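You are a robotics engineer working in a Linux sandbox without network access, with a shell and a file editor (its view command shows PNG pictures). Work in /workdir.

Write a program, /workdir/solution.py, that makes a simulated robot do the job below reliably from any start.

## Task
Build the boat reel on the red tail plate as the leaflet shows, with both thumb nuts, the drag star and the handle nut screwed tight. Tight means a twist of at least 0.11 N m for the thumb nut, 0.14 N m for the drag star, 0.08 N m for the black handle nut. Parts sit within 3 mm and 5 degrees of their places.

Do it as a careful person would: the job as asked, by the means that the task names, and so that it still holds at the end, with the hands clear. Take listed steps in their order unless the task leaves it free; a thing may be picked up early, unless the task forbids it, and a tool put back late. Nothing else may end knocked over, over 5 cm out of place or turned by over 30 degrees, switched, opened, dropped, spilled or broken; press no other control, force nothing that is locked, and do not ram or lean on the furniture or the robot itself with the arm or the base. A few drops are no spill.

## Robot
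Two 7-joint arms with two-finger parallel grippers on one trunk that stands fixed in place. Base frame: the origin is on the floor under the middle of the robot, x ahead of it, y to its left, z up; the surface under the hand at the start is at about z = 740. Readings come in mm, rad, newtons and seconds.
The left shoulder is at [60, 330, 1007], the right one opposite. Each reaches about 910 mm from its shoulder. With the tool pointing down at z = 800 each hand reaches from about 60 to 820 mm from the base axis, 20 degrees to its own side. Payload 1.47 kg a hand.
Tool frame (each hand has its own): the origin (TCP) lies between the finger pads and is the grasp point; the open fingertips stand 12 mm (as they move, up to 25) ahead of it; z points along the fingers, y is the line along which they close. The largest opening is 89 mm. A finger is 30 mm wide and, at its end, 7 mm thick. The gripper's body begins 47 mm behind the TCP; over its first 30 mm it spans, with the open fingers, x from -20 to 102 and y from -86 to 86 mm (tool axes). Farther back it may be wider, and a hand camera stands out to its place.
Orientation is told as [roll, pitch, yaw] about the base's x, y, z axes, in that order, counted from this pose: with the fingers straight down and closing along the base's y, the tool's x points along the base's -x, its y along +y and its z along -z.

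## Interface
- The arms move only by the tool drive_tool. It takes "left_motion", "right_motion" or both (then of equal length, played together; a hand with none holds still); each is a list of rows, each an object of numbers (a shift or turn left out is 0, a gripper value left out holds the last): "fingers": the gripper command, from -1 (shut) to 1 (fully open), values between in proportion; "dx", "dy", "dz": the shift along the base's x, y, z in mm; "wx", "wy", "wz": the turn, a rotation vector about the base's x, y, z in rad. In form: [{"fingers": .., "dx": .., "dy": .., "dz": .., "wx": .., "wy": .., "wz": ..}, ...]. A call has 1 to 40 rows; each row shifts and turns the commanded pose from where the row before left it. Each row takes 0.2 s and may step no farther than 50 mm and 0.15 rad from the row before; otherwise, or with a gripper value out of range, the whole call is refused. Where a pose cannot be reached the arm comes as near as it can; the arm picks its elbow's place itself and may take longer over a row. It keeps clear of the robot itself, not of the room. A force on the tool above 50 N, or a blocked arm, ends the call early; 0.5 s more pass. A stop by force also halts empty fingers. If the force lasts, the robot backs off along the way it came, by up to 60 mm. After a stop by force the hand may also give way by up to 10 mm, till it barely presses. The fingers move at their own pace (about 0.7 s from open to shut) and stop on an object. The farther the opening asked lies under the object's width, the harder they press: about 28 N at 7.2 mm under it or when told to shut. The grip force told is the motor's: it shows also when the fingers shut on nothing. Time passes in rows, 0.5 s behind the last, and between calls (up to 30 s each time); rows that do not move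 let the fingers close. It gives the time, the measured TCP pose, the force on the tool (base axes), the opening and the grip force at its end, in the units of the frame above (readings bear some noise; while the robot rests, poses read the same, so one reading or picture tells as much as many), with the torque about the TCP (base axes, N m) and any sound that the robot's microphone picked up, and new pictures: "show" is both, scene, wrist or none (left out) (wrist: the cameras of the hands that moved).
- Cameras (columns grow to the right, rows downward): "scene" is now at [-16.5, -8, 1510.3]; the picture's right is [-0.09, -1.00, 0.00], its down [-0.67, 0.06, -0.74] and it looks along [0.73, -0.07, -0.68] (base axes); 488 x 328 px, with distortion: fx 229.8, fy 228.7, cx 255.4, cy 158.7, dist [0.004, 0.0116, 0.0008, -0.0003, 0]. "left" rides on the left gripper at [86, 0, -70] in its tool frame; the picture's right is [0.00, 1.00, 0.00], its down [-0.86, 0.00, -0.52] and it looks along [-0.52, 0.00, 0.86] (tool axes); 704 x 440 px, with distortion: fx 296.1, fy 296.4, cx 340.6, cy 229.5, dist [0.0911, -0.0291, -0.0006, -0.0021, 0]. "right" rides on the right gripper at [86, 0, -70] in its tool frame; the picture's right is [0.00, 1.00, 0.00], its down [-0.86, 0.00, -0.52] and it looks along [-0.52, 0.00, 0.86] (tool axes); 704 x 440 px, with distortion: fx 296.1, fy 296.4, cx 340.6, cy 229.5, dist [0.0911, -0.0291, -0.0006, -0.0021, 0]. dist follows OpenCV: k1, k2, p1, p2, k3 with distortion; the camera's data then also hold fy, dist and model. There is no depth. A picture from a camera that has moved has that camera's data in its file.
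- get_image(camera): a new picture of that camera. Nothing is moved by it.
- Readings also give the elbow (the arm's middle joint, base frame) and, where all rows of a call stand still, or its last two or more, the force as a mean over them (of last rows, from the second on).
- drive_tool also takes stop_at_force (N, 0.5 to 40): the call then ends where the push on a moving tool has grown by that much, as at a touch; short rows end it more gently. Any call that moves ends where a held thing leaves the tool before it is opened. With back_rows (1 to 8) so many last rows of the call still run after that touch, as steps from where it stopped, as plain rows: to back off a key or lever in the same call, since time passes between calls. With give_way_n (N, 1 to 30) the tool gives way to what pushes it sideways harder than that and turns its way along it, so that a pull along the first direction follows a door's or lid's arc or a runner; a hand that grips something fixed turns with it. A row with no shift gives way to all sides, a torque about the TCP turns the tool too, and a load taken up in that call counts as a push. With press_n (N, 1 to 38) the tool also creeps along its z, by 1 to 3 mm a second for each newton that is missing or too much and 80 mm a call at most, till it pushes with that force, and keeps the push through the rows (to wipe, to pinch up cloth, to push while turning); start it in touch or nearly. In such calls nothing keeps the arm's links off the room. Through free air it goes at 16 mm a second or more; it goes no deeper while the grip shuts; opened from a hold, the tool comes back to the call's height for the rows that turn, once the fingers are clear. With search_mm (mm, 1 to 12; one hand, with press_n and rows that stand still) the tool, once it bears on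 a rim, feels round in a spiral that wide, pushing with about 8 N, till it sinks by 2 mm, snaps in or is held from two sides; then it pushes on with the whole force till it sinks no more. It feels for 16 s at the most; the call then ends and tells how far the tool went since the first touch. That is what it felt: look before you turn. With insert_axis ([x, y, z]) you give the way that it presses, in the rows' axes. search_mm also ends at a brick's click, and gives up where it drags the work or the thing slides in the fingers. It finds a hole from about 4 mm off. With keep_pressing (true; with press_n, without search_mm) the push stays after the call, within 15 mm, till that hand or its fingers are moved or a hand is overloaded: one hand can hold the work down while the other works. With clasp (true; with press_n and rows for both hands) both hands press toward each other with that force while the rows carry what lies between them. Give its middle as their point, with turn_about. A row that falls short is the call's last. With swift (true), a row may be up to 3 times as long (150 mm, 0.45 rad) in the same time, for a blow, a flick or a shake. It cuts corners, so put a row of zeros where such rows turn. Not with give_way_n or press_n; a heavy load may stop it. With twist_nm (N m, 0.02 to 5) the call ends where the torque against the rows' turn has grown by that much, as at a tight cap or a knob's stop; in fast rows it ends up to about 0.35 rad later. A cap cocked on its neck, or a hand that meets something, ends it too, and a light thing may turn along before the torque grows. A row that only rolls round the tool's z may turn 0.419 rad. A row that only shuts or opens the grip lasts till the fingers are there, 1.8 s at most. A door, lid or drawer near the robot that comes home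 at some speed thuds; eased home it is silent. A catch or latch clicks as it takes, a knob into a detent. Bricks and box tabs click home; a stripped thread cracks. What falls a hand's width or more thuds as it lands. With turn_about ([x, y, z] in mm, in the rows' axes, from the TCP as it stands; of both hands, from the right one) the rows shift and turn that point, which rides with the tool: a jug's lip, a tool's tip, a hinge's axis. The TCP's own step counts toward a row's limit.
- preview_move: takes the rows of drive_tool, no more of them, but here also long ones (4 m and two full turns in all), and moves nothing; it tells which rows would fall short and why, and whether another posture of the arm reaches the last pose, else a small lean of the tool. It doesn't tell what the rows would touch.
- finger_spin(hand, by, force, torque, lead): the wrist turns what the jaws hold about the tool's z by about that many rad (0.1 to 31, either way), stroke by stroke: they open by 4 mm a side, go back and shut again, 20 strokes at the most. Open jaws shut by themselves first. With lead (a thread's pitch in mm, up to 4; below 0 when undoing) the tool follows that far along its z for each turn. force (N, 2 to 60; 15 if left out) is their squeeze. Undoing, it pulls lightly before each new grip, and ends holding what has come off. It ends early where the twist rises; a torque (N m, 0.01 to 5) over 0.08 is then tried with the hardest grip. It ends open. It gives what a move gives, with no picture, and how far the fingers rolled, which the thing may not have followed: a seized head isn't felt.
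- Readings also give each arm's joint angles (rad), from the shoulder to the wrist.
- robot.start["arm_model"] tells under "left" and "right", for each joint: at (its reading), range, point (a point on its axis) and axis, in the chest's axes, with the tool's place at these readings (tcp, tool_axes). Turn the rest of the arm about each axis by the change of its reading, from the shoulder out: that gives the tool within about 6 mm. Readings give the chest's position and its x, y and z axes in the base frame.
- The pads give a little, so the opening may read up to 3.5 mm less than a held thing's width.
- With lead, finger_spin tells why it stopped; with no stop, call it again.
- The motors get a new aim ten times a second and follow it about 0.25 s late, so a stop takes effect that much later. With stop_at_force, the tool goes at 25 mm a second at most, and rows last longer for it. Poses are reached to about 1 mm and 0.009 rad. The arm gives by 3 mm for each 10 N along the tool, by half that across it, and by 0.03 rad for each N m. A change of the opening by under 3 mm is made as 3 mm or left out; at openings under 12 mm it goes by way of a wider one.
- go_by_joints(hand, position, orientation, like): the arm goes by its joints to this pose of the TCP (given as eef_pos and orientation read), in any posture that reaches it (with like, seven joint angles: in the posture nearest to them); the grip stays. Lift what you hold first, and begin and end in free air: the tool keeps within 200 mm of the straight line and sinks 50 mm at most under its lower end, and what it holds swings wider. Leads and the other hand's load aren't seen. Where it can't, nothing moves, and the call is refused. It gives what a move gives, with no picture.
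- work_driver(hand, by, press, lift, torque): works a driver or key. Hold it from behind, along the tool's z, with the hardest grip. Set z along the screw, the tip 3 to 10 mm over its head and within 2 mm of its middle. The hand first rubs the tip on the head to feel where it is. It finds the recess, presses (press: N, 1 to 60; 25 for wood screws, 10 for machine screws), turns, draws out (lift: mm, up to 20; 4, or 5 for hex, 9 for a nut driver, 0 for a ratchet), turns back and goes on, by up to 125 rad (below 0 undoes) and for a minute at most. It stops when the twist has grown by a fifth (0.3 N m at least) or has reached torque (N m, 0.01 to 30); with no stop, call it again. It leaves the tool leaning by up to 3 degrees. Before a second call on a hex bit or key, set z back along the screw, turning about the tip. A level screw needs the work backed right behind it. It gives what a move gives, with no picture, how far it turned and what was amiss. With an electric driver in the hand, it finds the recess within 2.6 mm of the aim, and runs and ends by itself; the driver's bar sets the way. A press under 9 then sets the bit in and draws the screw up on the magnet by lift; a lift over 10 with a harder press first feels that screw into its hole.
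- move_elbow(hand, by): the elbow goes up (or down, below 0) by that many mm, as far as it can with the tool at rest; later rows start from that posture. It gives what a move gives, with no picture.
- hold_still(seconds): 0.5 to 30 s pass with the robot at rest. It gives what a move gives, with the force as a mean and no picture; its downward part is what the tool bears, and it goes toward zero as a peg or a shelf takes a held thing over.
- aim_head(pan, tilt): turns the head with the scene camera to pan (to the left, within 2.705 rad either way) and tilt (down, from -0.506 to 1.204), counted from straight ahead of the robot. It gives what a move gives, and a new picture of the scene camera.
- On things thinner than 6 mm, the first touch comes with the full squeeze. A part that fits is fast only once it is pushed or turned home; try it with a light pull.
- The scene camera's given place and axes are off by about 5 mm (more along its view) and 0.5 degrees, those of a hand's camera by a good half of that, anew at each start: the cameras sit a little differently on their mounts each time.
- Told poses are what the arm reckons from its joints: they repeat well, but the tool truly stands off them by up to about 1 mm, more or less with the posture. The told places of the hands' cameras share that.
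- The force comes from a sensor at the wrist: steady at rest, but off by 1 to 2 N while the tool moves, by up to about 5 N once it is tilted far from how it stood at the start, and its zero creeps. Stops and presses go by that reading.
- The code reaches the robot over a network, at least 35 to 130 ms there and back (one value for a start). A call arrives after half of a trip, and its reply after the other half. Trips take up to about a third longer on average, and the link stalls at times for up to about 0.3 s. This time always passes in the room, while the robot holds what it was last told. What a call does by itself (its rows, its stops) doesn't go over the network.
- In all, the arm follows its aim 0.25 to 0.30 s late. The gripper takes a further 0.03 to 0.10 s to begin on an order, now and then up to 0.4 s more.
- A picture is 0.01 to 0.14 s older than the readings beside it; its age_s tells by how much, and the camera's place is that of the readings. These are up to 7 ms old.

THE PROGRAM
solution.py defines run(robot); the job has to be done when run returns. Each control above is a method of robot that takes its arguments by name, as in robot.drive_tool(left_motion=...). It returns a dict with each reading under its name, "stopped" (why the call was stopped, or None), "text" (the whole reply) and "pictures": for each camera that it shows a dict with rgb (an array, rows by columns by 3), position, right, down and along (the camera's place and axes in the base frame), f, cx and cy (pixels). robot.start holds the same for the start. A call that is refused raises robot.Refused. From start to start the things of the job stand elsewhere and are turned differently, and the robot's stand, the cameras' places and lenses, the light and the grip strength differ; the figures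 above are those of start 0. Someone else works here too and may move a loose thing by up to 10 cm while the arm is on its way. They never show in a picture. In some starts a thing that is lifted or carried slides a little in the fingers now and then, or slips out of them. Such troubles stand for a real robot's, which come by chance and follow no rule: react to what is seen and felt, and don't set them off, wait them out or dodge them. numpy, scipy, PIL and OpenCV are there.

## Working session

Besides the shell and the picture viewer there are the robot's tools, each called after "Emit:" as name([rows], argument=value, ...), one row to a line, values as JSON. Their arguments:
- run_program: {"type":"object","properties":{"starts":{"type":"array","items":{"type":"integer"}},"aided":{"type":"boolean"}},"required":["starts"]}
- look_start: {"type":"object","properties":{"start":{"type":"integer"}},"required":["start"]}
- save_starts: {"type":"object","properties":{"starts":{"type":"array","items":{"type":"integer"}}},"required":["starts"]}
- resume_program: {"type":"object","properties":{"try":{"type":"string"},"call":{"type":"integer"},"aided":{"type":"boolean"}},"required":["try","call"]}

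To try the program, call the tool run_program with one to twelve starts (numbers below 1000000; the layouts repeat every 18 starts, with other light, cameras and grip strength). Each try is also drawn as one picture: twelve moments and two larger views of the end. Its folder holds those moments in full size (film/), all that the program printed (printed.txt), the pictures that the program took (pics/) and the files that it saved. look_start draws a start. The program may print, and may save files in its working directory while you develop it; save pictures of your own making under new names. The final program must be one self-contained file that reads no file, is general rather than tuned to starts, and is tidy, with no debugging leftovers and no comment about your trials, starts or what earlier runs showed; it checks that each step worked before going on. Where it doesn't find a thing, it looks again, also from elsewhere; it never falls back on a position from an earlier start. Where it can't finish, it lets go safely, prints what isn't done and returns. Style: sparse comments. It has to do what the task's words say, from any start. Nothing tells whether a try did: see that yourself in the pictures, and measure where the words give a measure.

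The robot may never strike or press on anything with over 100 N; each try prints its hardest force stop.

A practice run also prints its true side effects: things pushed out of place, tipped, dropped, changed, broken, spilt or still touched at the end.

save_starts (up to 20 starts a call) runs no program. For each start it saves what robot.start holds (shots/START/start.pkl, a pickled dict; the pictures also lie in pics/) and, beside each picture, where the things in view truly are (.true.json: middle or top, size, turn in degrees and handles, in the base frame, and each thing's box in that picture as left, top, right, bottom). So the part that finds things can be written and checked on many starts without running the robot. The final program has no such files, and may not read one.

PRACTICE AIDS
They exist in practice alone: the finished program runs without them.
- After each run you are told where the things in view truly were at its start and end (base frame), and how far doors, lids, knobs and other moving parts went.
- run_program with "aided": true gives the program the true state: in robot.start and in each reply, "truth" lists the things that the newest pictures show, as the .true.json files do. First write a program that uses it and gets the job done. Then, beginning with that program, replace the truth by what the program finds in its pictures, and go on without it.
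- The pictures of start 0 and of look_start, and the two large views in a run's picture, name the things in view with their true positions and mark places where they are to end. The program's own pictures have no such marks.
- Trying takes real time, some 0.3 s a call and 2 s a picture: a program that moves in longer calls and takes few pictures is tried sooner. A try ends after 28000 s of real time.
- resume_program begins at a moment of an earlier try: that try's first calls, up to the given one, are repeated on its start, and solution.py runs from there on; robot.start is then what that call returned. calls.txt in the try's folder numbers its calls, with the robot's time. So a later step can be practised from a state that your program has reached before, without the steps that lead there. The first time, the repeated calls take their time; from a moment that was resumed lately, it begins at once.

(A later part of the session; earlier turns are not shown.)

```bash
cd /workdir; cat src/g_bench.py src/b_models.py
```

```text
# ---------------------------------------------------------------- the bench

NEAR_ROWS = [(540, 0), (600, 0.35), (660, 0.5)]


class Stuck(Exception):
    """A step can't be done."""


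class Bench(Rig):
    """The robot with what it knows of the table: it finds the things and moves its hands among them."""

    def __init__(self, robot):
        super().__init__(robot)
        self.rng = np.random.default_rng(0)
        self.parts, self.built = kit(), []
        self.jig = self.tail = self.leaflet = self.busy = None
        self.planks, self.area = [], ([330, -540], [900, 540])

    def things(self, but=None):
        return [(JIG, self.jig), (TAIL, self.tail), (LEAFLET_ROOM, self.leaflet),
                *[(p.shape, p.pose) for p in self.parts if p is not but and p.pose is not None]]

    def blockers(self, but=None):
        return self.things(but) + self.planks

    def room(self, but=None):
        jig, *things = self.things(but)
        room = Room([jig, *self.planks], things)
        if not self.planks:
            room.heights[:] = 95
        return room

    def choice(self):
        """The arms, each with the cost of bringing it in."""
        return [(arm, 0.7 * (arm is not self.busy)) for arm in self.arms]

    # ------------------------------------------------------------ moving

    def go(self, arm, goal, opening=None, look=False):
        """Takes a hand to the goal through free air, with the other out of the way. Returns whether it got there."""
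        if self.busy is not arm:
            self.retire()
        self.busy = arm
        for attempt in range(3):
            path = route(arm, goal, self.room(), opening or arm.opening)
            if path and self.fly({arm: path}, opening, look):
                error = twist_of(inv(goal) @ arm.tool)
                if norm(error[:3]) < 3 and norm(error[3:]) < 0.03:
                    return True
            if arm.held and not arm.held.fills(arm.opening):
                break
            if attempt == 1 or not path:
                self.retire()
                self.busy = arm
        return False

    def retire(self):
        """Sends the working arm home."""
        arm, self.busy = self.busy, None
        if arm:
            path = route(arm, arm.home, self.room(), arm.opening)
            self.fly({arm: path or line(arm.aim, shift(-30, 0, 100) @ arm.aim, 30)})
            if not path or abs(arm.joints[2]) > 0.9 or norm((arm.tool - arm.home)[:3, 3]) > 5:
                self.unwind(arm)

    def view(self, point, distance, views, arms=None, but=None):
        """Adds a view of this point from a new side."""
        eyes = [view.eye for view in views]
        for _ in range(3):
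            arm, T = viewpoint(arms or self.choice(), point, distance, self.room(), self.blockers(but), eyes, self.rng)
            if arm and self.go(arm, T, 89, look=True):
                return views.extend(self.views)
            eyes += [apply(T, EYE)] if arm else []
            distance += 30

    # ------------------------------------------------------------ finding

    def sweep(self, rows, aside=0):
        """Views of the table from above, by both hands, from rows given as the cameras' x and lean."""
        self.retire()
        views = []
        for i, (x, lean) in enumerate(rows):
            for ys in [(420, 80), (250, 250), (80, 420)][::1 if i % 2 == 0 else -1]:
                paths = {}
                for arm, y in zip(self.arms, ys):
                    T = tool_pose((0, 0, 0), (0, -lean, 0), pi)
                    T = shift(*[x, arm.side * y + aside, 1000] - apply(T, EYE)) @ T
                    paths[arm] = line(arm.aim, T, 55, 0.3, arm.winding(T))
                self.fly(paths, 13, look=True)
                views += self.views
        return views

    def clear_hands(self):
        self.fly({arm: line(arm.aim, shift(-60, 0, 40) @ arm.aim, 55) for arm in self.arms})
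        self.fly({arm: line(arm.aim, arm.home, 55, 0.3, arm.winding(arm.home)) for arm in self.arms}, 89)
        for arm in self.arms:
            if abs(arm.joints[2]) > 0.9:
                self.unwind(arm)

    def survey(self):
        """Finds the jig, the leaflet, the boards and the parts, and sets the cameras right on the way."""
        for arm in self.arms:
            self.unwind(arm)
        for aside in (0, 45, -45):
            views = self.sweep(NEAR_ROWS, aside)
            for arm in self.arms:
                arm.camera.balance([view for view in views[:6] if view.camera is arm.camera])
            stand = find_fixture(STAND, SLATE, Sight(views, self.area), self.rng)
            if stand is not None:
                views += self.sweep([(stand[0, 3] + 115, 0.5)], aside)
            self.clear_hands()
            if stand is not None and self.find_fixtures(stand, views):
                return identify(self.parts, Sight(views, self.area, self.things()), self.rng)
        raise Stuck("the jig with the tail plate, its boards and the leaflet can't be found")

    def find_fixtures(self, stand, views):
        place = stand[:3, 3]
        self.area, self.planks = (place[:2] - [345, 620], place[:2] + [330, 620]), []
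        near = [view for view, _ in Sight(views, self.area).of(place, 70, 6)]
        self.jig = max((stand @ T for T in yaws(4)), key=lambda T: edge_fit(JIG, T, near)[0])
        self.tail = self.jig @ shift(z=BOARD)
        self.leaflet = find_fixture(LEAFLET, CREAM, Sight(views, self.area, self.things()[:2]), self.rng)
        if self.leaflet is None:
            return False
        close = []
        for arm in self.arms:
            own = []
            for _ in range(4):
                self.view(place + 40 * UP, 180, own, [(arm, 0)], TAIL)
            close += own
        self.jig, self.tail = calibrate(close, [(JIG, self.jig, [3, 3, 0.3, 0.003, 0.003, 0.02]),
                                                (TAIL, self.tail, [3, 3, 0.3, 0.003, 0.003, 0.03])])
        for view in views:
            view.place()
        if edge_fit(TAIL, self.tail, close, [(JIG, self.jig)])[0] < 0.4:
            return False
        spread = [5, 5, 0.1, 1e-4, 1e-4, 0.05]
        self.leaflet = max((refine(LEAFLET, self.leaflet @ shift(y=y), views, spread, self.things()[:2], (6, 3))
                            for y in (-10, 0, 10)), key=lambda T: edge_fit(LEAFLET, T, views, self.things()[:2])[0])
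        sight = Sight(views, self.area, self.things())
        self.planks = [(shape, find_fixture(shape, PINE, sight, self.rng, side)) for side, shape in PLANKS.items()]
        return all(T is not None for _, T in self.planks)

    def find(self, part):
        """Makes sure of a loose part's pose, searching the whole table again where it has to."""
        for aside in (45, -45, 20, -20, 0):
            if part.pose is None:
                views = self.sweep([*NEAR_ROWS, (self.jig[0, 3] + 115, 0.5)], aside)
                self.clear_hands()
                loose = [p for p in self.parts if p not in self.built]
                for p in loose:
                    p.pose = None
                identify(loose, Sight(views, self.area, self.things()), self.rng)
            if part.pose is not None and self.inspect(part):
                return
        raise Stuck(f"the {part.name} can't be found")

    def inspect(self, part):
        """Looks closely at where a part should lie. Where it isn't there, looks for it in the same pictures."""
        middle, views = apply(part.pose, part.shape.centre), []
        for count in range(1, 5):
            self.view(middle, 130 + part.shape.radius, views, but=part)
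            if count < 2:
                continue
            shown = Sight(views, self.area, self.things(part)).of(middle, part.shape.radius)
            places = middle + self.rng.normal(size=(2400, 3)) * 4
            found = matches(part, shown, places, self.blockers(part), self.rng, 2) if len(shown) > 1 else []
            best = next((match for match in found if match.sound), None)
            if best and (count > 2 or best.upright and not part.blind):
                part.pose = best.pose
                return True
            if not best and len(shown) > 2:
                break
        part.pose = None
        self.update(views)
        return False

    def update(self, views):
        """Forgets the loose parts that these views speak against, and looks in them for all that are missing."""
        loose = [p for p in self.parts if p not in self.built]
        for part in loose:
            if part.pose is not None and self.absent(part, views):
                part.pose = None
        identify(loose, Sight(views, self.area, self.things()), self.rng)

    def absent(self, part, views):
        T = refine(part.shape, part.pose, views, [2, 2, 0.5, 0.01, 0.01, 0.03], self.blockers(part), (4,))
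        share, count = edge_fit(part.shape, T, views, self.blockers(part))
        return share < 0.3 and count > 15

    def refit_reel(self, views, load=()):
        """Follows the tail plate, which has some play in the jig."""
        riders = [(p.shape, p.pose) for p in self.built if p.shape in (SPOOL, BRIDGE, COVER)]
        others = [(p.shape, p.pose) for p in self.built if p.shape not in (SPOOL, BRIDGE, COVER)]
        back = level(TAIL, self.tail, self.jig[2, 3] + BOARD) @ inv(self.tail)
        T = refine(TAIL, back @ self.tail, views, [0.6, 0.6, 0.05, 1e-4, 1e-4, 0.004], [(JIG, self.jig), *others, *load],
                   (5, 3), riders=[(shape, back @ P) for shape, P in riders])
        for part in self.built:
            part.pose = T @ inv(self.tail) @ part.pose
        self.tail = T

    def free_spot(self, part):
        """A place on the table that both hands reach, with room round it."""
        spots = np.mgrid[390:500:15, -200:201:20, TABLE:TABLE + 1].reshape(3, -1).T
        cloud = self.room(part).cloud[::3, :2]
        gaps = np.array([norm(cloud - spot[:2], axis=1).min() for spot in spots])
        return spots[np.argmax(np.minimum(gaps, 60 + part.shape.radius) - 0.1 * norm(spots[:, :2] - [450, 0], axis=1))]

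# ---------------------------------------------------------------- the kit, in mm, each part as it sits in the reel

STUDS = [(-39.0, 0.0), (39.0, 0.0)]
FOOT_RODS = [(-18.0, 34.6), (18.0, 34.6)]
SHAFT = (0.0, -23.0)
KNOB = (-51.0, 0.0)

JIG = Shape(block(-69.7, 69.7, -69.7, 69.7, 0.5, 11.4, SLATE),
            *[rod(s * x, y, 9.3, 11.4, 22.7, CREAM) for x, y in [(37.2, 37.4), (45.4, -26.1), (11.6, -54.8)]
              for s in (-1, 1)])
TAIL = Shape(rod(0, 0, 94, 2, 13.6, RED), block(-5.9, 5.9, -58.8, -46, 2, 9, STEEL),
             rod(0, -40, 11, 13.6, 57.6, STEEL), rod(0, 0, 4.3, 13.6, 75.6, STEEL),
             *[rod(*p, 4.5, 13.6, 89.4, STEEL) for p in STUDS], *[rod(*p, 4.3, 13.6, 65, STEEL) for p in FOOT_RODS])
SPOOL = Shape(rod(0, 0, 58.4, 0.5, 2, STEEL), rod(0, 0, 50.6, 2, 40.5, BRASS), rod(0, 0, 58.4, 40.5, 42, STEEL),
              bore(0, 0, 7, 0.5, 42))
FOOT = Shape(rod(-18, 0, 10.6, 0, 44, STEEL), rod(18, 0, 10.6, 0, 44, STEEL), block(-17, 17, 4, 8.5, 4, 40, STEEL),
             Prism([(-38, 18), (-28, 14.8), (-12, 13), (12, 13), (28, 14.8), (38, 18),
                    (38, 26), (28, 29.2), (12, 31), (-12, 31), (-28, 29.2), (-38, 26)], -11.5, -8.5, STEEL, turn(x=pi / 2)),
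             bore(-18, 0, 5.1, 0, 44), bore(18, 0, 5.1, 0, 44))
PILLAR = Shape(rod(0, 0, 11.8, 0, 43.7, STEEL), bore(0, 0, 5.1, 0, 43.7))
BRIDGE = Shape(rod(0, 0, 94, 0.8, 3.6, STEEL), rod(*SHAFT, 7.5, 3.6, 48, STEEL), rod(*SHAFT, 5.5, 48, 69, STEEL),
               *[bore(*p, 4.8, 0.8, 3.6) for p in [(0, 0)] + STUDS + FOOT_RODS])
PINION = Shape(rod(0, 0, 13.4, 0, 12, STEEL), bore(0, 0, 4.8, 0, 12))
GEAR = Shape(rod(0, 0, 31.6, 0, 8, BRASS), bore(0, 0, 8, 0, 8))
WASHER = Shape(rod(0, 0, 26.8, 0.3, 2.6, BLACK), bore(0, 0, 8, 0.3, 2.6))
SPACER = Shape(rod(0, 0, 24.2, 0, 2, BRASS), rod(0, 0, 14.2, 2, 21, BRASS), bore(0, 0, 8, 0, 21))
COVER = Shape(rod(0, 0, 93.6, 0, 19.6, RED), rod(*SHAFT, 24.3, 19.6, 28.5, RED), rod(0, 3.7, 16.4, 19.6, 30, STEEL),
              bore(*SHAFT, 15, 0, 28.5), *[bore(*p, 4.8, 0, 19.6) for p in STUDS])
THUMB_NUT = Shape(rod(0, 0, 17.6, 0, 9.5, BRASS), bore(0, 0, 4.9, 0, 9.5))
STAR = Shape(*[Prism([(0, -5.5), (27.5, -2.9), (27.5, 2.9), (0, 5.5)], 0.3, 8.7, STEEL, turn(z=0.4 * pi * k))
               for k in range(5)], rod(0, 0, 18.6, 0.3, 8.7, STEEL), bore(0, 0, 8, 0.3, 8.7))
CRANK = Shape(rod(0, 0, 16, 0, 10.4, STEEL), rod(28, 0, 18, 0, 11, STEEL), block(-55, 28, -5.2, 5.2, 0, 4.6, STEEL),
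              rod(*KNOB, 17, 6, 33.5, CREAM), bore(0, 0, 6, 0, 10.4))
CAP_NUT = Shape(rod(0, 0, 17.3, 0, 12, BLACK), rod(0, 0, 12.5, 12, 14.8, BLACK), bore(0, 0, 5.8, 0, 5))
STAND = Shape(JIG.prisms[0], rod(0, 0, 94, 14, 25.6, RED))
LEAFLET = Shape(Prism([(-96.5, 0), (96.5, 0), (0, 265)], -210, 210, CREAM, turn(x=pi / 2)))
LEAFLET_ROOM = Shape(Prism([(-101, 0), (101, 0), (5, 275), (-5, 275)], -220, 220, CREAM, turn(x=pi / 2)))


def plank(pegs, top):
    return Shape(block(-100, 100, -135, 135, 0, BOARD, PINE), *[rod(*p, 4.5, BOARD, top, PINE) for p in pegs])


PLANKS = {1: plank([(47, -19), (47, -85), (-32, 93), (-70, 93), (-70, 27), (-68, -13)], 36),
          -1: plank([(58, -15), (-68, 53), (-68, -3), (-68, -53), (-68, -103)], 23)}


Thread = namedtuple("Thread", "pitch travel least twist")     # least: the twist asked for; twist: the one aimed at


class Part:
    """A part, its seat on the tail plate and the line along its z where the pads may bear."""

    def __init__(self, name, shape, seat, tip, grip, width, closing=None, spins=0, flips=False, thread=None):
        self.name, self.shape, self.seat = name, shape, shift(*seat)
        self.tip = tip              # height of the rod's tip that it goes over
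        self.rise = tip - seat[2] + 8       # a height over its seat from which it is clear of that tip
        self.grip = grip            # x, y, lowest z, highest z
        self.width = width
        self.closing = closing      # directions that it may be gripped along; None for any
        self.spins = spins          # how many turns about z look alike; 0 for all
        self.flips = flips          # whether either end may be up
        self.thread = thread
        self.pace = 2 * pi / len(closing) if spins == 5 else 0.01     # the turn from one grip on it to the next
        self.blind = len(shape.mouths) == 1
        self.settles = 0 if spins == 1 else np.degrees(np.arctan2(width / 2, shape.centre[2])) * 0.6
        self.flip = about(shape.centre, turn(y=pi))
        self.pose = None

    def fills(self, opening):
        """Whether fingers that shut to this opening hold the part; a star is narrower across three of its tips."""
        return -(8 if self.shape is STAR else 4) < opening - self.width < 4

    def grip_frame(self, closing):
        """The frame on the grip line whose y is this closing direction; a star is held by two of its tips."""
        frame = shift(*self.grip[:2]) @ turn(z=closing - pi / 2)
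        return frame @ shift(x=6.5 * np.sin(5 * closing)) if self.shape is STAR else frame

    def alike(self, A, B):
        """Whether two poses are much the same but for the part's symmetries."""
        if norm(apply(A, self.shape.centre) - apply(B, self.shape.centre)) > 5:
            return False
        T = inv(A) @ B
        if self.flips and T[2, 2] < 0:
            T = T @ self.flip
        return tilt_of(T) < 0.3 and (not self.spins or abs(wrap(yaw_of(T) * self.spins)) < 0.3 * self.spins)


def kit():
    star_sides = pi / 2 + pi / 5 * np.arange(10)
    return [Part("spool", SPOOL, (0, 0, 14), 76, (0, 0, 28, 42), 58, flips=True),
            Part("foot", FOOT, (0, 34.6, 14), 65, (0, 0, 0, 44), 46.6, [0, pi], 1, True),
            *[Part("pillar", PILLAR, (*p, 14), 90, (0, 0, 0, 44), 12, flips=True) for p in STUDS[::-1]],
            Part("bridge plate", BRIDGE, (0, 0, 58), 90, (*SHAFT, 8, 46), 7.5, spins=1),
            Part("pinion", PINION, (0, 0, 62), 76, (0, 0, 0, 12), 13.4, flips=True),
            Part("main gear", GEAR, (*SHAFT, 62), 127, (0, 0, 0, 8), 32, flips=True),
            Part("drag washer", WASHER, (*SHAFT, 70), 127, (0, 0, 0, 3), 27, flips=True),
            Part("spacer", SPACER, (*SHAFT, 73), 127, (0, 0, 5, 21), 14.2),
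            Part("side cover", COVER, (0, 0, 62), 127, (*SHAFT, 20, 29), 24.5, spins=1),
            *[Part("thumb nut", THUMB_NUT, (*p, 82), 90, (0, 0, 0, 9.5), 18, flips=True, thread=Thread(0.75, 4.7, 0.11, 0.155))
              for p in STUDS[::-1]],
            Part("drag star", STAR, (*SHAFT, 94), 127, (0, 0, 0, 9), 54, star_sides, 5, True,
                 Thread(1.2, 7.5, 0.14, 0.2)),
            Part("crank", CRANK, (*SHAFT, 106), 127, (0, 0, 2, 11), 16, [pi / 2, -pi / 2], 1),
            Part("handle nut", CAP_NUT, (*SHAFT, 117), 127, (0, 0, 0, 12), 17.6, thread=Thread(1.0, 8.5, 0.08, 0.12))]
```

```bash
cd /workdir; cat dev/wrap.py dev/mk.sh dev/build.py dev/ed.py; cat /tmp/dry.py; cat runs/020_start31/exp.txt | head -120
```

```text
"""Dev wrapper: logs calls and internal steps, checkpoints the Job, supports resume."""
import sys,os,pickle,time,json,traceback,shutil
for k in ('OMP_NUM_THREADS','OPENBLAS_NUM_THREADS'): os.environ[k]='1'
sys.path.insert(0,'/workdir/dev')
import numpy as np, cv2
cv2.setNumThreads(1)
import sol
from sol import *
from rec import Rec
np.set_printoptions(precision=1,suppress=True,linewidth=220)
TN={'spool':'yellow spool','foot':'reel foot','pillar':'frame pillar','bridge plate':'bridge plate','pinion':'steel pinion','main gear':'brass main gear','drag washer':'black drag washer','spacer':'brass spacer','side cover':'red side cover','thumb nut':'thumb nut','drag star':'drag star','crank':'crank handle','handle nut':'black handle nut'}
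R=None; TRUTH=[[]]; JOB=[None]
def note(*a): R.note('#',*a)
def f(v,d=1): return ' '.join('%.*f'%(d,a) for a in np.ravel(v))
def terr(p,T):
    if T is None: return 'None'
    c=apply(T,p.shape.centre); s='[%s] t%.0f y%.0f'%(f(c),np.degrees(tilt_of(T)),np.degrees(yaw_of(T)))
    ts=[t for t in TRUTH[0] if t['name']==TN[p.name]]
    if not ts: return s
    t=min(ts,key=lambda t:norm(t['centre']-c))
    return s+' TRUE d[%s] t%d y%d z%.0f'%(f(t['centre']-c),t['tilt'],np.degrees(wrap(np.radians(t['yaw']+(0 if p.spins==5 else 90)))),t['foot_top_z'][0])
def desc(arm,T):
    l,y=lean_and_yaw(T); sp,ro,be=arm.posture(T); return '[%s ln%.0f sp%.0f ro%.1f]'%(f(T[:3,3],0),np.degrees(norm(l)),sp,ro)
def state(j):
    ix=lambda p:None if p is None else j.parts.index(p)
    d={k:v for k,v in j.__dict__.items() if k not in('robot','parts','built','planks','arms','busy','views','rng')}
    return dict(d=d,poses=[p.pose for p in j.parts],built=[ix(p) for p in j.built],planks=[T for _,T in j.planks],busy=j.busy and j.busy.name,rng=j.rng,
        arms=[dict(aim=a.aim,fix=a.camera.fix,white=a.camera.white,held=ix(a.held),grip=a.grip) for a in j.arms])
def restore(j,s):
    j.__dict__.update(s['d']); j.rng=s['rng']
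    for p,T in zip(j.parts,s['poses']): p.pose=T
    j.built=[j.parts[i] for i in s['built']]; j.planks=list(zip(PLANKS.values(),s['planks']))
    for a,t in zip(j.arms,s['arms']):
        a.aim,a.grip=t['aim'],t['grip']; a.camera.fix,a.camera.white=t['fix'],t['white']; a.held=None if t['held'] is None else j.parts[t['held']]
        if a.name==s['busy']: j.busy=a
def hook(cls,name,after=None,before=None):
    if not hasattr(cls,name): return
    g=getattr(cls,name)
    def h(*a,**k):
        b=before(*a,**k) if before else None; t=time.process_time()
        r=g(*a,**k)
        if after:
            try: after(r,b,time.process_time()-t,*a,**k)
            except Exception: note('hook error',name,traceback.format_exc())
        return r
    setattr(cls,name,h)
def ck(j,p):
    R.tag=p.name.replace(' ','_'); pickle.dump(state(j),open('ck%d.pkl'%R.n,'wb')); note('FIT',p.name,'call',R.n)
    if len(j.built)>=STOP[0]: raise Stuck('dev stop')
STOP=[99]
def take(j,reply):
    if reply.get('pictures') and 'truth' in reply: TRUTH[0]=reply['truth']
    if 'out of reach' in reply['text']: note('REACH',[f(a.joints,2) for a in j.arms if a is j.busy])
def tail_err(j):
    ts=[t for t in TRUTH[0] if t['name']=='tail plate']
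    return '[%s] y%.1f'%(f(j.tail[:3,3]),np.degrees(yaw_of(j.tail)))+(' TRUE %s y%d z%d'%(f(np.array(ts[0]['centre'][:2])+[0,6],0),ts[0]['yaw']+90,ts[0]['foot_top_z'][0]) if ts else '')
hook(Job,'fit',before=ck)
hook(Rig,'take',before=take)
hook(Job,'survey',lambda r,b,t,j:[note('SURVEY %.0fs'%t,tail_err(j),*[f(a.camera.fix*[1,1,1,1e3,1e3,1e3,1e3]) for a in j.arms])]+[note('  ',p.name,terr(p,p.pose)) for p in j.parts])
hook(Job,'inspect',lambda r,b,t,j,p:note('INSPECT %.0fs'%t,p.name,r,terr(p,p.pose)))
hook(Job,'plan',lambda P,b,t,j,p,*a:note('PLAN NONE') if not P else note('PLAN %.0fs'%t,p.name,P.arm.name,'PARK' if P.parks else '','c%.1f'%P.cost,desc(P.arm,P.start@P.grasp),desc(P.arm,P.goal@P.grasp),'goal z%.0f t%.0f'%(P.goal[2,3],np.degrees(tilt_of(P.goal))),'tipz %.1f'%apply(P.grasp,(0,0,tip_of(p.width)))[2]))
hook(Job,'pick',lambda r,b,t,j,p,P:note('PICK',r))
hook(Job,'go',lambda r,b,t,j,a,T,*x,**k:r or note('GO FAILED',desc(a,T),f(a.joints,2)))
hook(Job,'refit_grip',lambda r,b,t,j,a,*x:note('GRIP moved',f(twist_of(inv(b)@a.grip)*[1,1,1,57,57,57]),'e%.2f n%.0f'%edge_fit(a.held.shape,a.tool@a.grip,j.views),terr(a.held,a.tool@a.grip)),lambda j,a,*x:a.grip)
hook(Job,'refit_reel',lambda r,b,t,j,*x:note('REEL',tail_err(j)))
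hook(Job,'insert',lambda r,b,t,j,a,L:note('INSERT',r,a.held and 'h%.1f'%(inv(j.tail@a.held.seat)@a.tool@a.grip)[2,3]))
hook(Job,'height_on_rod',lambda r,b,t,j,p,*a:note('HEIGHT',r,terr(p,p.pose)))
hook(Job,'screw',lambda r,b,t,j,p,*a:note('SCREWED',r,terr(p,p.pose)))
hook(Job,'bites',lambda r,b,t,j,a,w,o:note('BITES',r,'w%.1f'%w[2],o))
hook(Job,'caught',lambda r,b,t,j,a,w:note('CAUGHT',r,f(j.pushes),'h%.1f'%(inv(j.tail@a.held.seat)@a.tool@a.grip)[2,3]))
def slid(r,b,t,j,a,goal,step,force=None,**k):
    if step==1.2 and a.held: note('peck h%.1f'%(inv(j.tail@a.held.seat)@a.tool@a.grip)[2,3],'at',f(((inv(j.tail@a.held.seat)@a.tool@a.grip))[:2,3]),'F',f(a.force),'' if r else 'STOP')
hook(Job,'slide',slid)
hook(Job,'crank_yaw',lambda r,b,t,j,p:note('CRANK %.1f %.0fs'%(np.degrees(r),t),terr(p,p.pose),tail_err(j)))
def skew(deg):
    g=Job.insert
    Job.insert=lambda j,a,L:g(j,a,L@turn(z=np.radians(deg)) if a.held.name=='crank' else L)
    h=Job.height_on_rod
    def hr(j,p,x):
        if p.name!='crank': return h(j,p,x)
        s=p.seat; p.seat=s@turn(z=np.radians(deg)); r=h(j,p,x); p.seat=s; return r
    Job.height_on_rod=hr
hook(Job,'stroke',lambda r,b,t,j,a,ax,an,st,*x,**k:note('stroke %.2f/%.2f'%(r,an),st,k.get('twist_nm',''),'STOP' if j.stopped else '',f(ax[:2]),'F',f(a.force)))
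hook(sol,'plan_strokes',lambda S,b,t,p,seat,*a:note('STROKES',S and (S[0].name,'%.0f deg'%np.degrees(S[2]-S[3]),desc(S[0],seat@turn(z=S[2])@S[1]))))
def main(robot,ckpt=None,stop=99,skews={}):
    global R
    n=int(os.getcwd().split('start')[-1].split('/')[0] or 0)
    if n in skews: skew(skews[n])
    shutil.copy('/workdir/dev/sol.py','sol_used.py'); STOP[0]=stop
    R=Rec(robot,int(ckpt.split('/ck')[1]) if ckpt else 0)
    if ckpt:
        R.start={**robot.start,'pictures':pickle.load(open('/workdir/shots/0/start.pkl','rb'))['pictures']}
        hook(Job,'__init__',lambda r,b,t,j,*a:restore(j,pickle.load(open('/workdir/runs/%s.pkl'%ckpt,'rb'))))
    try: sol.run(R)
    except Exception: note(traceback.format_exc()); print(traceback.format_exc()[-600:])
    note('END cpu %.0f'%time.process_time())
#!/bin/bash
# mk.sh [args for wrap.main]
cd /workdir; python3 dev/build.py; python3 -m pyflakes dev/sol.py 2>/dev/null
printf "import sys; sys.path.insert(0,'/workdir/dev')\nimport wrap\ndef run(robot): wrap.main(robot,%s)\n" "$1" > solution.py
import glob
def build(path='/workdir/dev/sol.py'):
    s='\n'.join(open(f).read() for f in sorted(glob.glob('/workdir/src/*.py')))
    open(path,'w').write(s); return s
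if __name__=='__main__': build()
import glob
def sub(key,a,b):
    f=glob.glob('/workdir/src/%s_*.py'%key)[0]; s=open(f).read(); assert s.count(a)==1,(f,s.count(a),a); open(f,'w').write(s.replace(a,b))
# dry run of screw() on a kinematic fake robot
import sys; sys.path.insert(0,'/workdir/dev')
from scene import *
import sol
class Kin:
    start=Fake.start; Refused=ValueError
    def __init__(s): s.T={}; s.w={'left':89,'right':89}; s.turned=0; s.t=0; s.n=0
    def reply(s,stopped=None,show='none'):
        r=dict(s.start); r['stopped']=stopped; r['pictures']={h:s.start['pictures'][h] for h in s.moved} if show=='wrist' else {}
        for h,T in s.T.items():
            a=next(a for a in s.job.arms if a.name==h)
            r[h+'_eef_pos']=T[:3,3]; r[h+'_orientation']=Rotation.from_matrix((T@DOWN)[:3,:3]).as_euler('xyz'); r[h+'_gripper_width']=s.w[h]; r[h+'_joint angles']=[0,0,0,0,0,1,a.side*a.posture(T)[1]]
        return r
    def drive_tool(s,show,**k):
        s.moved=[h for h in s.T if h+'_motion' in k]; s.n+=1; s.t+=0.6
        for h in s.moved:
            assert 1<=len(k[h+'_motion'])<=40
            for row in k[h+'_motion']:
                d=np.array([row[c] for c in('dx','dy','dz')]); w=np.array([row[c] for c in('wx','wy','wz')]); m=3 if k.get('swift') else 1; s.t+=0.2
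                assert norm(d)<=50*m and norm(w)<=0.15*m,(d,w,k.keys())
                if 'fingers' in row: s.w[h]=max(44.4*(row['fingers']+1),s.width); s.t+=0.5
                T=s.T[h]; s.T[h]=pose(T[:3,3]+d,(turn(*w)@T)[:3,:3])
                if 'twist_nm' in k:
                    s.turned-=w[2]
                    if (s.turned-s.seat)*s.k>k['twist_nm']: s.turned+=w[2]; return s.reply('twist',show)
        return s.reply(None,show)
    def go_by_joints(s,hand,**k): s.T[hand]=next(a for a in s.job.arms if a.name==hand).home; return s.reply()
for run in ('007_start1','007_start9'):
    j=job_of(run); K=j.robot=Kin(); K.job=j; K.T={a.name:a.home for a in j.arms}
    j.refit_reel=lambda *a:None; j.refit_grip=lambda *a:None; j.find=lambda p:None; j.height_on_rod=lambda p,h:(setattr(p,'pose',j.tail@p.seat),0)[1]
    sol.refine=lambda s,T,*a,**k:T; sol.edge_fit=lambda *a:(1,99)
    if '9' in run: j.parts[3].pose=shift(719,38,740); j.parts[-1].pose=shift(578,-330,740)
    sd=j.set_down
    def set_down(arm,goal):
        p=arm.held; sd(arm,goal); p.pose=level(p.shape,goal,TABLE) if tilt_of(goal)<0.6 else goal
    j.set_down=set_down
    b=j.bites; j.bites=lambda a,w,o:b(a,w,True)
    for p in j.parts:
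        K.width=p.width; t=K.t; c=time.time(); n=K.n
        if p.thread: K.turned=1.6; K.seat=2*pi*p.thread.travel/p.thread.pitch; K.k=0.08 if 'thumb' in p.name else 0.6
        j.fit(p); print(p.name,'robot %.0f s, %d calls, cpu %.0f'%(K.t-t,K.n-n,time.time()-c), '%.3f'%((K.turned-K.seat)*K.k) if p.thread else '')
    Y=[0.6,0.2,0]
    def cy(c): y=Y.pop(0); c.pose=j.tail@c.seat@turn(z=y); K.turned=K.seat; print('crank',y); return y
    j.crank_yaw=cy; j.square_crank(); print(Y)
    j.finish()
up h141.6 z901.3 n-155 c-90 M0.01 w26.7 
shut h141.6 z901.4 n-155 c-90 M0.01 w18.4 
A ccw h142.8 z901.4 n-154 c-90 M0.01 w18.4 
A ccw h143.8 z901.4 n-153 c-90 M-0.01 w18.4 
A ccw h145.2 z901.4 n-152 c-90 M-0.01 w18.4 
A ccw h146.3 z901.4 n-151 c-90 M0.02 w18.4 
A ccw h147.2 z901.4 n-150 c-90 M-0.01 w18.4 
A ccw h148.5 z901.4 n-148 c-90 M0.01 w18.4 
A ccw h149.7 z901.4 n-147 c-90 M0.00 w18.4 
A ccw h150.7 z901.4 n-146 c-90 M0.00 w18.4 
A ccw h151.9 z901.4 n-145 c-90 M0.01 w18.4 
A ccw h152.9 z901.4 n-144 c-90 M0.00 w18.4 
A ccw h159.0 z901.4 n-138 c-90 M-0.01 w18.4 
A ccw h164.5 z901.4 n-133 c-90 M0.01 w18.4 
A ccw h170.5 z901.5 n-126 c-90 M0.00 w18.4 
B cw h168.2 z901.4 n-129 c-90 M0.02 w18.4 
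B cw h166.5 z901.4 n-130 c-90 M0.03 w18.4 
B cw h164.2 z901.4 n-133 c-90 M0.02 w18.4 
B cw h162.2 z901.4 n-135 c-90 M0.03 w18.4 
B cw h160.2 z901.4 n-137 c-90 M0.02 w18.4 
B cw h158.2 z901.4 n-139 c-90 M0.02 w18.4 
B cw h156.5 z901.4 n-140 c-90 M0.02 w18.4 
B cw h154.3 z901.4 n-143 c-90 M0.03 w18.4 
B cw h152.3 z901.4 n-145 c-90 M0.03 w18.4 
B cw h150.4 z901.4 n-147 c-90 M0.03 w18.4 
B cw h148.3 z901.4 n-149 c-90 M0.02 w18.4 
B cw h146.2 z901.4 n-151 c-90 M0.03 w18.4 
B cw h144.2 z901.4 n-153 c-90 M0.03 w18.4 
B cw h142.2 z901.4 n-155 c-90 M0.03 w18.4 
B cw h140.2 z901.4 n-157 c-90 M0.03 w18.4 
B cw h138.2 z901.4 n-159 c-91 M0.03 w18.4 
B cw h136.5 z901.4 n-161 c-91 M0.02 w18.4 
B cw h134.2 z901.4 n-163 c-91 M0.03 w18.4 
B cw h132.6 z901.3 n-164 c-91 M0.22 w18.4 
B cw h130.4 z901.4 n-164 c-91 M0.22 w18.4 
B cw h128.6 z901.4 n-164 c-91 M0.21 w18.4 
B cw h126.4 z901.4 n-164 c-91 M0.21 w18.4 
B cw h124.5 z901.4 n-164 c-91 M0.20 w18.4 
B cw h122.4 z901.4 n-164 c-91 M0.17 w18.4 
B cw h120.5 z901.4 n-164 c-91 M0.18 w18.1 
B cw h118.7 z901.4 n-164 c-91 M0.20 w18.1 
B cw h116.6 z901.4 n-164 c-91 M0.24 w18.1 
B cw h114.5 z901.4 n-164 c-91 M0.25 w18.1 
B cw h112.6 z901.4 n-164 c-91 M0.26 w18.4 
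B cw h110.7 z901.1 n-164 c-91 M0.23 w18.4 
open h110.2 z901.2 n-164 c-91 M0.01 w27.3 
shut h110.2 z901.3 n-164 c-91 M0.01 w18.4 
C ccw h111.0 z901.2 n-164 c-91 M-0.12 w18.4 
C ccw h112.3 z901.3 n-162 c-91 M-0.14 w18.4 
C ccw h113.1 z901.4 n-162 c-90 M-0.12 w18.4 
C ccw h114.4 z901.3 n-161 c-90 M-0.11 w18.4 
C ccw h116.0 z901.3 n-159 c-90 M0.00 w18.4 
C ccw h116.9 z901.3 n-158 c-90 M-0.01 w18.4 
C ccw h118.0 z901.3 n-157 c-90 M0.01 w18.4 
C ccw h118.9 z901.3 n-156 c-90 M0.00 w18.4 
C ccw h120.2 z901.3 n-155 c-90 M0.00 w18.4 
C ccw h121.4 z901.3 n-154 c-90 M0.00 w18.4 
C ccw h127.4 z901.4 n-148 c-90 M0.01 w18.4 
C ccw h133.0 z901.4 n-142 c-90 M0.01 w18.4 
C ccw h138.8 z901.4 n-136 c-90 M0.02 w18.4 
D cw plain h99.0 z901.3 n-167 c-90 M0.16 w18.4 
open h98.5 z901.3 n-167 c-90 M0.01 w27.3 
shut h99.0 z901.3 n-167 c-90 M0.01 w18.4 
E twist h97.9 z901.1 n-165 c-90 M-0.13 w18.4 ['stopped in row 2 (right hand): the torque grew by the amount asked; the commanded pose is now the measured one']
open h97.9 z901.1 n-165 c-90 M0.01 w27.3 
shut h97.9 z901.1 n-165 c-90 M0.02 w18.4 
E ccw h98.9 z901.1 n-164 c-90 M-0.13 w18.4 
E ccw h100.1 z901.1 n-163 c-90 M-0.14 w18.4 
E ccw h101.4 z901.1 n-162 c-90 M-0.13 w18.4 
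E ccw h102.3 z901.1 n-161 c-90 M-0.14 w18.4 
E ccw h103.6 z901.1 n-159 c-90 M-0.14 w18.4 
E ccw h104.6 z901.1 n-158 c-90 M-0.14 w18.4 
E ccw h106.0 z901.1 n-157 c-89 M-0.01 w18.4 
E ccw h107.0 z901.1 n-156 c-89 M0.01 w18.4 
E ccw h108.3 z901.1 n-155 c-89 M0.01 w18.4 
E ccw h109.5 z901.1 n-154 c-89 M0.00 w18.4 
E ccw h115.5 z901.1 n-148 c-89 M0.01 w18.4 
E ccw h120.8 z901.2 n-142 c-89 M0.00 w18.4 
E ccw h126.8 z901.2 n-136 c-89 M0.01 w18.4 
F twist h94.9 z901.1 n-164 c-89 M-0.14 w18.1 ['stopped in row 13 (right hand): the torque grew by the amount asked; the commanded pose is now the measured one']
open h95.4 z901.1 n-164 c-89 M0.01 w27.3 
shut h95.4 z901.1 n-164 c-89 M0.02 w18.1 
F plain h87.2 z901.1 n-165 c-90 M0.23 w18.4 
open h86.6 z901.1 n-165 c-90 M0.02 w26.7 
shut h86.6 z901.1 n-165 c-90 M0.02 w18.4 
F ccw h87.5 z901.1 n-164 c-90 M-0.13 w18.4 
F ccw h88.8 z901.1 n-163 c-90 M0.00 w18.4 
F ccw h89.8 z901.1 n-162 c-90 M-0.14 w18.4 
F ccw h91.0 z901.1 n-161 c-90 M-0.13 w18.4 
F ccw h92.1 z901.1 n-160 c-89 M-0.14 w18.4 
F ccw h93.3 z901.1 n-158 c-89 M-0.12 w18.4 
F ccw h94.4 z901.1 n-157 c-89 M-0.01 w18.4 
F ccw h95.6 z901.1 n-156 c-89 M0.01 w18.4 
F ccw h96.9 z901.1 n-155 c-89 M0.00 w18.4 
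F ccw h98.1 z901.1 n-154 c-89 M0.00 w18.4 
F ccw h104.0 z901.1 n-148 c-89 M0.02 w18.4 
F ccw h109.3 z901.2 n-142 c-89 M0.01 w18.4 
F ccw h115.3 z901.2 n-136 c-89 M0.02 w18.4 
G cw h98.2 z901.1 n-154 c-89 M0.01 w18.4 
open h98.2 z901.1 n-154 c-89 M0.02 w26.7 
G spin h80.0 z901.0 n-162 c-89 M0.02 w28.1 ['fingers rolled: 0.192', 'strokes: 2', 'stopped: the twist at the wrist rose to the torque asked for']
 [136.0, 345.2, 1294.0]
right_eef_pos: [590.5, -71.7, 901.0]
right_orientation: [-0.005, -0.006, 1.396]
right_wrist_force: [0.1, -0.2, -0.2]
right_mean force: [0.19, -0.11, -0.16]
right_wrist_torque: [0.0, 0.0, 0.02]
right_gripper_width: 28.1
right_gripper_force: 0.0
right_joint angles: [0.625, 0.463, -0.208, 1.627, 0.108, 1.056, 2.129]
right_elbow: [210.1, -236.1, 1245.9]
chest position: [-0.1, 0.1, 1006.9]
chest axes: [[1.0, 0.0, 0.0], [0.0, 1.0, 0.0], [0.0, 0.0, 1.0]]
head pan, tilt: [-0.14, 0.866]
fingers rolled: 0.192
strokes: 2
stopped: the twist at the wrist rose to the torque asked for
shut h80.0 z901.0 n-162 c-89 M0.02 w18.4 
G ccw h80.8 z901.0 n-161 c-89 M-0.13 w18.4 
G ccw h82.1 z901.0 n-160 c-89 M-0.13 w18.4 
```

```bash
cd /workdir; cat /tmp/nt.py; python3 /tmp/nt.py 019 thumb_nut | cut -c1-420 | head -60
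```

```text
import sys,glob; sys.path.insert(0,'/workdir/dev')
from rec import stream
import numpy as np
TN={'thumb_nut':'thumb nut','drag_star':'drag star','handle_nut':'black handle nut'}
w=lambda a:(a+180)%360-180
want=sys.argv[2]
for d in sorted(glob.glob('runs/%s*'%sys.argv[1])):
    prev=None; out=[]
    for t,r in stream(d[5:],False):
        kw=r['call'][2]; h='left' if 'left_motion' in kw else 'right'
        if t!=want or h+'_motion' not in kw: continue
        p=np.array(r[h+'_eef_pos']); ts=[x for x in r['truth'] if x['name']==TN[t]]
        if not ts: continue
        x=min(ts,key=lambda x:np.linalg.norm(x['centre'][:2]-p[:2])); cur=(np.degrees(r[h+'_orientation'][2]),x['yaw']*(1 if x['tilt']<90 else 1),r[h+'_wrist_torque'][2])
        if 'twist_nm' in kw and (r['stopped'] or kw['twist_nm']>0.12):
            out.append('%s%.2f%s h%.1f n%d M%.2f'%(h[0],kw['twist_nm'],'S' if r['stopped'] else '-',w(cur[0]-prev[0]),w(cur[1]-prev[1]),cur[2]-prev[2]))
        prev=cur
    print(d[-2:],' | '.join(out[:12]))
19 r0.12S h-79.3 n-77 M-0.07 | r0.12S h-2.1 n0 M-0.06 | r0.15S h-17.5 n-3 M-0.03 | r0.12S h-20.1 n-16 M-0.10 | r0.12S h-4.1 n-3 M-0.08 | r0.15S h-3.8 n-3 M-0.06
24 r0.12S h-109.5 n-110 M-0.06 | r0.12S h-6.8 n-6 M-0.10 | r0.15S h-4.6 n-4 M-0.02 | r0.12S h-67.3 n-67 M-0.09 | r0.12S h-6.6 n-7 M-0.11 | r0.15S h-17.0 n-5 M-0.09
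28 r0.12S h-63.9 n-64 M-0.05 | r0.12S h-4.5 n-6 M-0.05 | r0.15S h-26.3 n-9 M-0.04 | r0.15S h-16.4 n-13 M-0.07 | r0.12S h-28.3 n-10 M-0.07 | r0.12S h-2.0 n0 M-0.08 | r0.15S h-28.5 n-10 M-0.05 | r0.15S h-1.8 n-3 M-0.07
29 r0.12S h-69.9 n-70 M-0.09 | r0.12S h-10.3 n-2 M-0.06 | r0.15S h-4.9 n-3 M-0.05 | r0.12S h-8.3 n-7 M-0.08 | r0.15S h-25.8 n-21 M-0.09 | r0.15S h-2.0 n-1 M-0.03
30 r0.12S h-49.9 n-50 M-0.04 | r0.12S h-5.2 n-5 M-0.05 | r0.15S h-4.3 n-4 M-0.07 | r0.12S h-55.7 n-55 M-0.06 | r0.12S h-5.8 n-6 M-0.06 | r0.15S h-6.2 n-7 M-0.09
31 r0.12S h-67.4 n-64 M-0.06 | r0.12S h-2.7 n-3 M-0.03 | r0.15S h-14.3 n-14 M0.01 | r0.12S h-33.6 n-34 M-0.06 | r0.12S h-1.4 n-3 M-0.02 | r0.15S h-4.9 n-5 M-0.10
33 l0.12S h-70.6 n-67 M-0.05 | l0.12S h-9.8 n-9 M-0.10 | l0.15S h-11.0 n-10 M-0.06 | r0.12S h-16.0 n-7 M-0.12 | r0.15S h-7.2 n-7 M0.08
34 l0.12S h-73.2 n-72 M-0.05 | l0.12S h-12.9 n-1 M-0.05 | l0.15S h-29.7 n-11 M-0.01 | l0.15S h-5.0 n-3 M-0.03 | l0.12S h-46.5 n-37 M-0.06 | l0.12S h-2.0 n-2 M-0.02 | l0.15S h-24.6 n-6 M-0.02 | l0.15S h-12.8 n-1 M0.01
43 r0.12S h-78.7 n-75 M-0.04 | r0.12S h-6.6 n-6 M-0.05 | r0.15S h-21.1 n-14 M-0.13 | r0.15S h-2.8 n-3 M-0.05 | r0.12S h-6.1 n-6 M-0.05 | r0.15S h-10.1 n-10 M-0.07
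44 l0.12S h-57.0 n-50 M-0.06 | l0.12S h-3.3 n-2 M-0.04 | l0.15S h-5.8 n-5 M-0.05 | l0.12S h-24.7 n-24 M-0.09 | l0.12S h-3.3 n-3 M-0.11 | l0.15S h-18.0 n-3 M-0.08
```

```bash
cd /workdir; python3 /tmp/nt.py 019 drag_star | cut -c1-420 | head -30; python3 /tmp/nt.py 019 handle_nut | cut -c1-420 | head -30; grep -h STROKES runs/019_start*/log.txt | cut -c1-120 | head -70
```

```text
19 r0.15- h-113.5 n-114 M0.05 | r0.15S h-24.0 n-24 M-0.14 | r0.15S h-1.1 n-1 M-0.09 | r0.20S h-4.0 n-3 M-0.13
24 r0.15S h-111.0 n-111 M-0.10 | r0.15S h-2.1 n-2 M-0.16 | r0.20S h-3.7 n-3 M-0.16
28 r0.15- h-113.7 n-114 M0.02 | r0.15S h-20.3 n-20 M-0.14 | r0.15S h-2.1 n-2 M-0.16 | r0.20S h-3.8 n-3 M-0.17
29 r0.07S h-113.3 n-113 M0.01 | r0.15- h-102.4 n-103 M0.02 | r0.15- h-113.5 n-113 M0.02 | r0.15S h-23.4 n-23 M-0.16 | r0.15S h-1.1 n-1 M-0.16 | r0.20S h-4.1 n-4 M-0.20
30 r0.15- h-113.6 n-114 M0.03 | r0.15S h-22.0 n-21 M-0.21 | r0.15S h-1.1 n-2 M-0.13 | r0.20S h-2.6 n-2 M-0.22
31 r0.15- h-113.0 n-113 M0.04 | r0.15S h-33.3 n-33 M-0.08 | r0.15S h-1.4 n-1 M-0.16 | r0.20S h-3.0 n-3 M-0.12
33 l0.15S h-105.6 n-106 M-0.12 | l0.15S h-1.7 n-1 M-0.15 | l0.20S h-4.5 n-5 M-0.17
34 r0.07S h152.0 n152 M-0.02 | r0.15- h-112.8 n-113 M0.00 | r0.15- h-110.5 n-111 M0.00 | r0.15- h-113.4 n-114 M0.07 | r0.15S h-14.6 n-14 M-0.13 | r0.15S h-0.7 n-2 M-0.17 | r0.20S h-1.9 n-2 M-0.17
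43 r0.15S h-110.1 n-110 M-0.16 | r0.15S h-1.1 n-1 M-0.14 | r0.20S h-3.7 n-4 M-0.16
44 r0.15- h-113.5 n-114 M0.14 | r0.15S h-19.5 n-15 M-0.39 | r0.15S h-0.6 n1 M-0.21 | r0.20S h-1.7 n1 M-0.12
19 r0.07S h-177.7 n-165 M-0.11 | r0.09S h-0.3 n-1 M-0.10 | r0.12S h-0.8 n0 M-0.08 | r0.09S h-1.3 n0 M-0.14 | r0.12S h-1.3 n-1 M-0.09 | r0.09S h-0.3 n1 M-0.02 | r0.12S h-0.8 n0 M-0.11 | r0.09S h-0.8 n1 M-0.14 | r0.12S h-1.7 n0 M-0.07 | r0.09S h-0.9 n0 M-0.13 | r0.12S h-0.9 n0 M-0.10 | r0.09S h-0.6 n0 M-0.09
24 r0.07S h-166.1 n-158 M-0.13 | r0.09S h-0.5 n2 M-0.12 | r0.12S h-0.5 n2 M-0.15 | r0.09S h-0.8 n2 M-0.13 | r0.12S h-0.9 n2 M-0.15
28 l0.07S h-150.3 n-142 M-0.11 | l0.09S h-0.8 n0 M-0.13 | l0.12S h-0.9 n0 M-0.12
29 r0.07S h-158.4 n-144 M-0.16 | r0.09S h-0.6 n2 M-0.12 | r0.12S h-3.4 n2 M-0.15
30 r0.07S h-151.8 n-140 M-0.01 | r0.09S h-12.3 n-11 M-0.01 | r0.12S h-4.0 n-2 M-0.02 | r0.09S h-0.8 n2 M-0.12 | r0.12S h-1.6 n2 M-0.01
31 r0.07S h-149.4 n-131 M-0.10 | r0.09S h-0.3 n2 M-0.02 | r0.12S h-9.1 n-5 M0.00
33 l0.07S h-168.9 n-169 M0.00 | l0.07S h-174.5 n-159 M-0.10 | l0.09S h-0.3 n2 M0.02 | l0.12S h-0.4 n2 M-0.06 | l0.09S h-0.9 n1 M-0.10 | l0.12S h-0.4 n2 M-0.08
34 r0.07S h-155.3 n-149 M-0.15 | r0.09S h-0.7 n2 M0.02 | r0.12S h-1.6 n0 M-0.13
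43 r0.07S h-84.7 n-70 M-0.12 | r0.09S h-0.2 n2 M-0.01 | r0.12S h-95.6 n-93 M-0.16 | r0.12S h-0.8 n1 M-0.16 | r0.09S h-1.0 n0 M-0.13 | r0.12S h-1.4 n-1 M-0.13
44 l0.07S h174.3 n-166 M-0.08 | l0.09S h-0.5 n2 M-0.01 | l0.12S h-0.7 n2 M0.01 | l0.09S h-0.5 n3 M-0.15 | l0.12S h-1.3 n1 M-0.15 | r0.09S h-0.4 n1 M-0.02 | r0.12S h-40.3 n-37 M-0.14 | r0.12S h-1.5 n2 M-0.12 | l0.09S h-0.9 n1 M-0.14 | l0.12S h-0.8 n2 M-0.16 | r0.09S h-1.5 n2 M-0.16 | r0.12S h-1.6 n1 M-0.18
# STROKES ('right', '120 deg', '[627 -46 861 ln0 sp567 ro1.1]')
# STROKES ('right', '120 deg', '[548 -51 861 ln0 sp497 ro-0.0]')
# STROKES ('right', '225 deg', '[589 -72 868 ln0 sp524 ro1.6]')
# STROKES ('right', '225 deg', '[589 -71 896 ln0 sp531 ro1.6]')
# STROKES ('right', '225 deg', '[588 -71 896 ln0 sp530 ro1.6]')
# STROKES ('right', '225 deg', '[588 -72 896 ln0 sp529 ro1.6]')
# STROKES ('right', '225 deg', '[588 -71 896 ln0 sp530 ro1.6]')
# STROKES ('right', '225 deg', '[589 -72 896 ln0 sp530 ro1.6]')
# STROKES ('right', '225 deg', '[589 -73 896 ln0 sp530 ro1.6]')
# STROKES ('right', '225 deg', '[589 -73 896 ln0 sp530 ro1.6]')
# STROKES ('right', '120 deg', '[680 2 862 ln0 sp636 ro1.1]')
# STROKES ('right', '120 deg', '[600 -0 862 ln0 sp566 ro-0.0]')
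# STROKES ('right', '225 deg', '[641 -23 869 ln0 sp591 ro1.7]')
# STROKES ('right', '225 deg', '[640 -23 897 ln0 sp596 ro1.7]')
# STROKES ('right', '225 deg', '[640 -24 897 ln0 sp596 ro1.7]')
# STROKES ('right', '120 deg', '[629 -46 861 ln0 sp569 ro1.1]')
# STROKES ('right', '120 deg', '[550 -51 861 ln0 sp498 ro0.0]')
# STROKES ('right', '225 deg', '[590 -72 868 ln0 sp525 ro1.6]')
# STROKES ('left', '225 deg', '[590 -72 896 ln0 sp605 ro1.7]')
# STROKES ('right', '120 deg', '[628 -46 860 ln0 sp568 ro1.1]')
# STROKES ('right', '120 deg', '[549 -50 860 ln0 sp497 ro0.0]')
# STROKES ('right', '225 deg', '[589 -73 868 ln0 sp523 ro1.6]')
# STROKES ('right', '225 deg', '[589 -72 895 ln0 sp530 ro1.6]')
# STROKES ('right', '120 deg', '[679 -96 862 ln0 sp594 ro1.2]')
# STROKES ('right', '120 deg', '[598 -100 862 ln0 sp519 ro0.1]')
# STROKES ('right', '225 deg', '[640 -121 869 ln0 sp551 ro1.7]')
# STROKES ('right', '225 deg', '[640 -121 897 ln0 sp558 ro1.7]')
# STROKES ('right', '225 deg', '[640 -120 897 ln0 sp558 ro1.7]')
# STROKES ('right', '120 deg', '[627 -45 861 ln0 sp568 ro1.1]')
# STROKES ('right', '120 deg', '[549 -49 861 ln0 sp498 ro0.0]')
# STROKES ('right', '225 deg', '[590 -71 868 ln0 sp525 ro1.7]')
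# STROKES ('right', '225 deg', '[590 -71 896 ln0 sp531 ro1.6]')
# STROKES ('left', '120 deg', '[680 104 862 ln0 sp593 ro1.9]')
# STROKES ('right', '120 deg', '[601 99 862 ln0 sp622 ro-0.1]')
# STROKES ('left', '225 deg', '[641 78 869 ln0 sp568 ro1.7]')
# STROKES ('left', '225 deg', '[641 78 897 ln0 sp574 ro1.7]')
# STROKES ('left', '225 deg', '[641 77 897 ln0 sp574 ro1.7]')
# STROKES ('left', '120 deg', '[629 103 861 ln0 sp546 ro1.9]')
# STROKES ('left', '120 deg', '[550 99 861 ln0 sp476 ro1.0]')
# STROKES ('right', '225 deg', '[590 77 868 ln0 sp602 ro1.7]')
# STROKES ('right', '225 deg', '[591 76 896 ln0 sp608 ro1.7]')
# STROKES ('right', '120 deg', '[680 -96 861 ln0 sp596 ro1.2]')
# STROKES ('right', '120 deg', '[601 -100 861 ln0 sp522 ro0.1]')
# STROKES ('right', '225 deg', '[642 -121 868 ln0 sp553 ro1.7]')
# STROKES ('right', '225 deg', '[641 -122 896 ln0 sp558 ro1.7]')
# STROKES ('right', '225 deg', '[642 -121 896 ln0 sp559 ro1.7]')
# STROKES ('left', '120 deg', '[631 103 861 ln0 sp548 ro1.9]')
# STROKES ('left', '120 deg', '[551 99 861 ln0 sp477 ro1.0]')
# STROKES ('right', '225 deg', '[591 79 868 ln0 sp604 ro1.7]')
# STROKES ('left', '225 deg', '[592 78 896 ln0 sp530 ro1.7]')
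# STROKES ('left', '225 deg', '[592 77 896 ln0 sp530 ro1.8]')
# STROKES ('right', '225 deg', '[591 78 896 ln0 sp609 ro1.7]')
# STROKES ('left', '225 deg', '[591 78 896 ln0 sp529 ro1.7]')
# STROKES ('right', '225 deg', '[591 78 896 ln0 sp609 ro1.7]')
# STROKES ('right', '225 deg', '[591 79 896 ln0 sp610 ro1.7]')
# STROKES ('right', '225 deg', '[591 79 896 ln0 sp609 ro1.7]')
```

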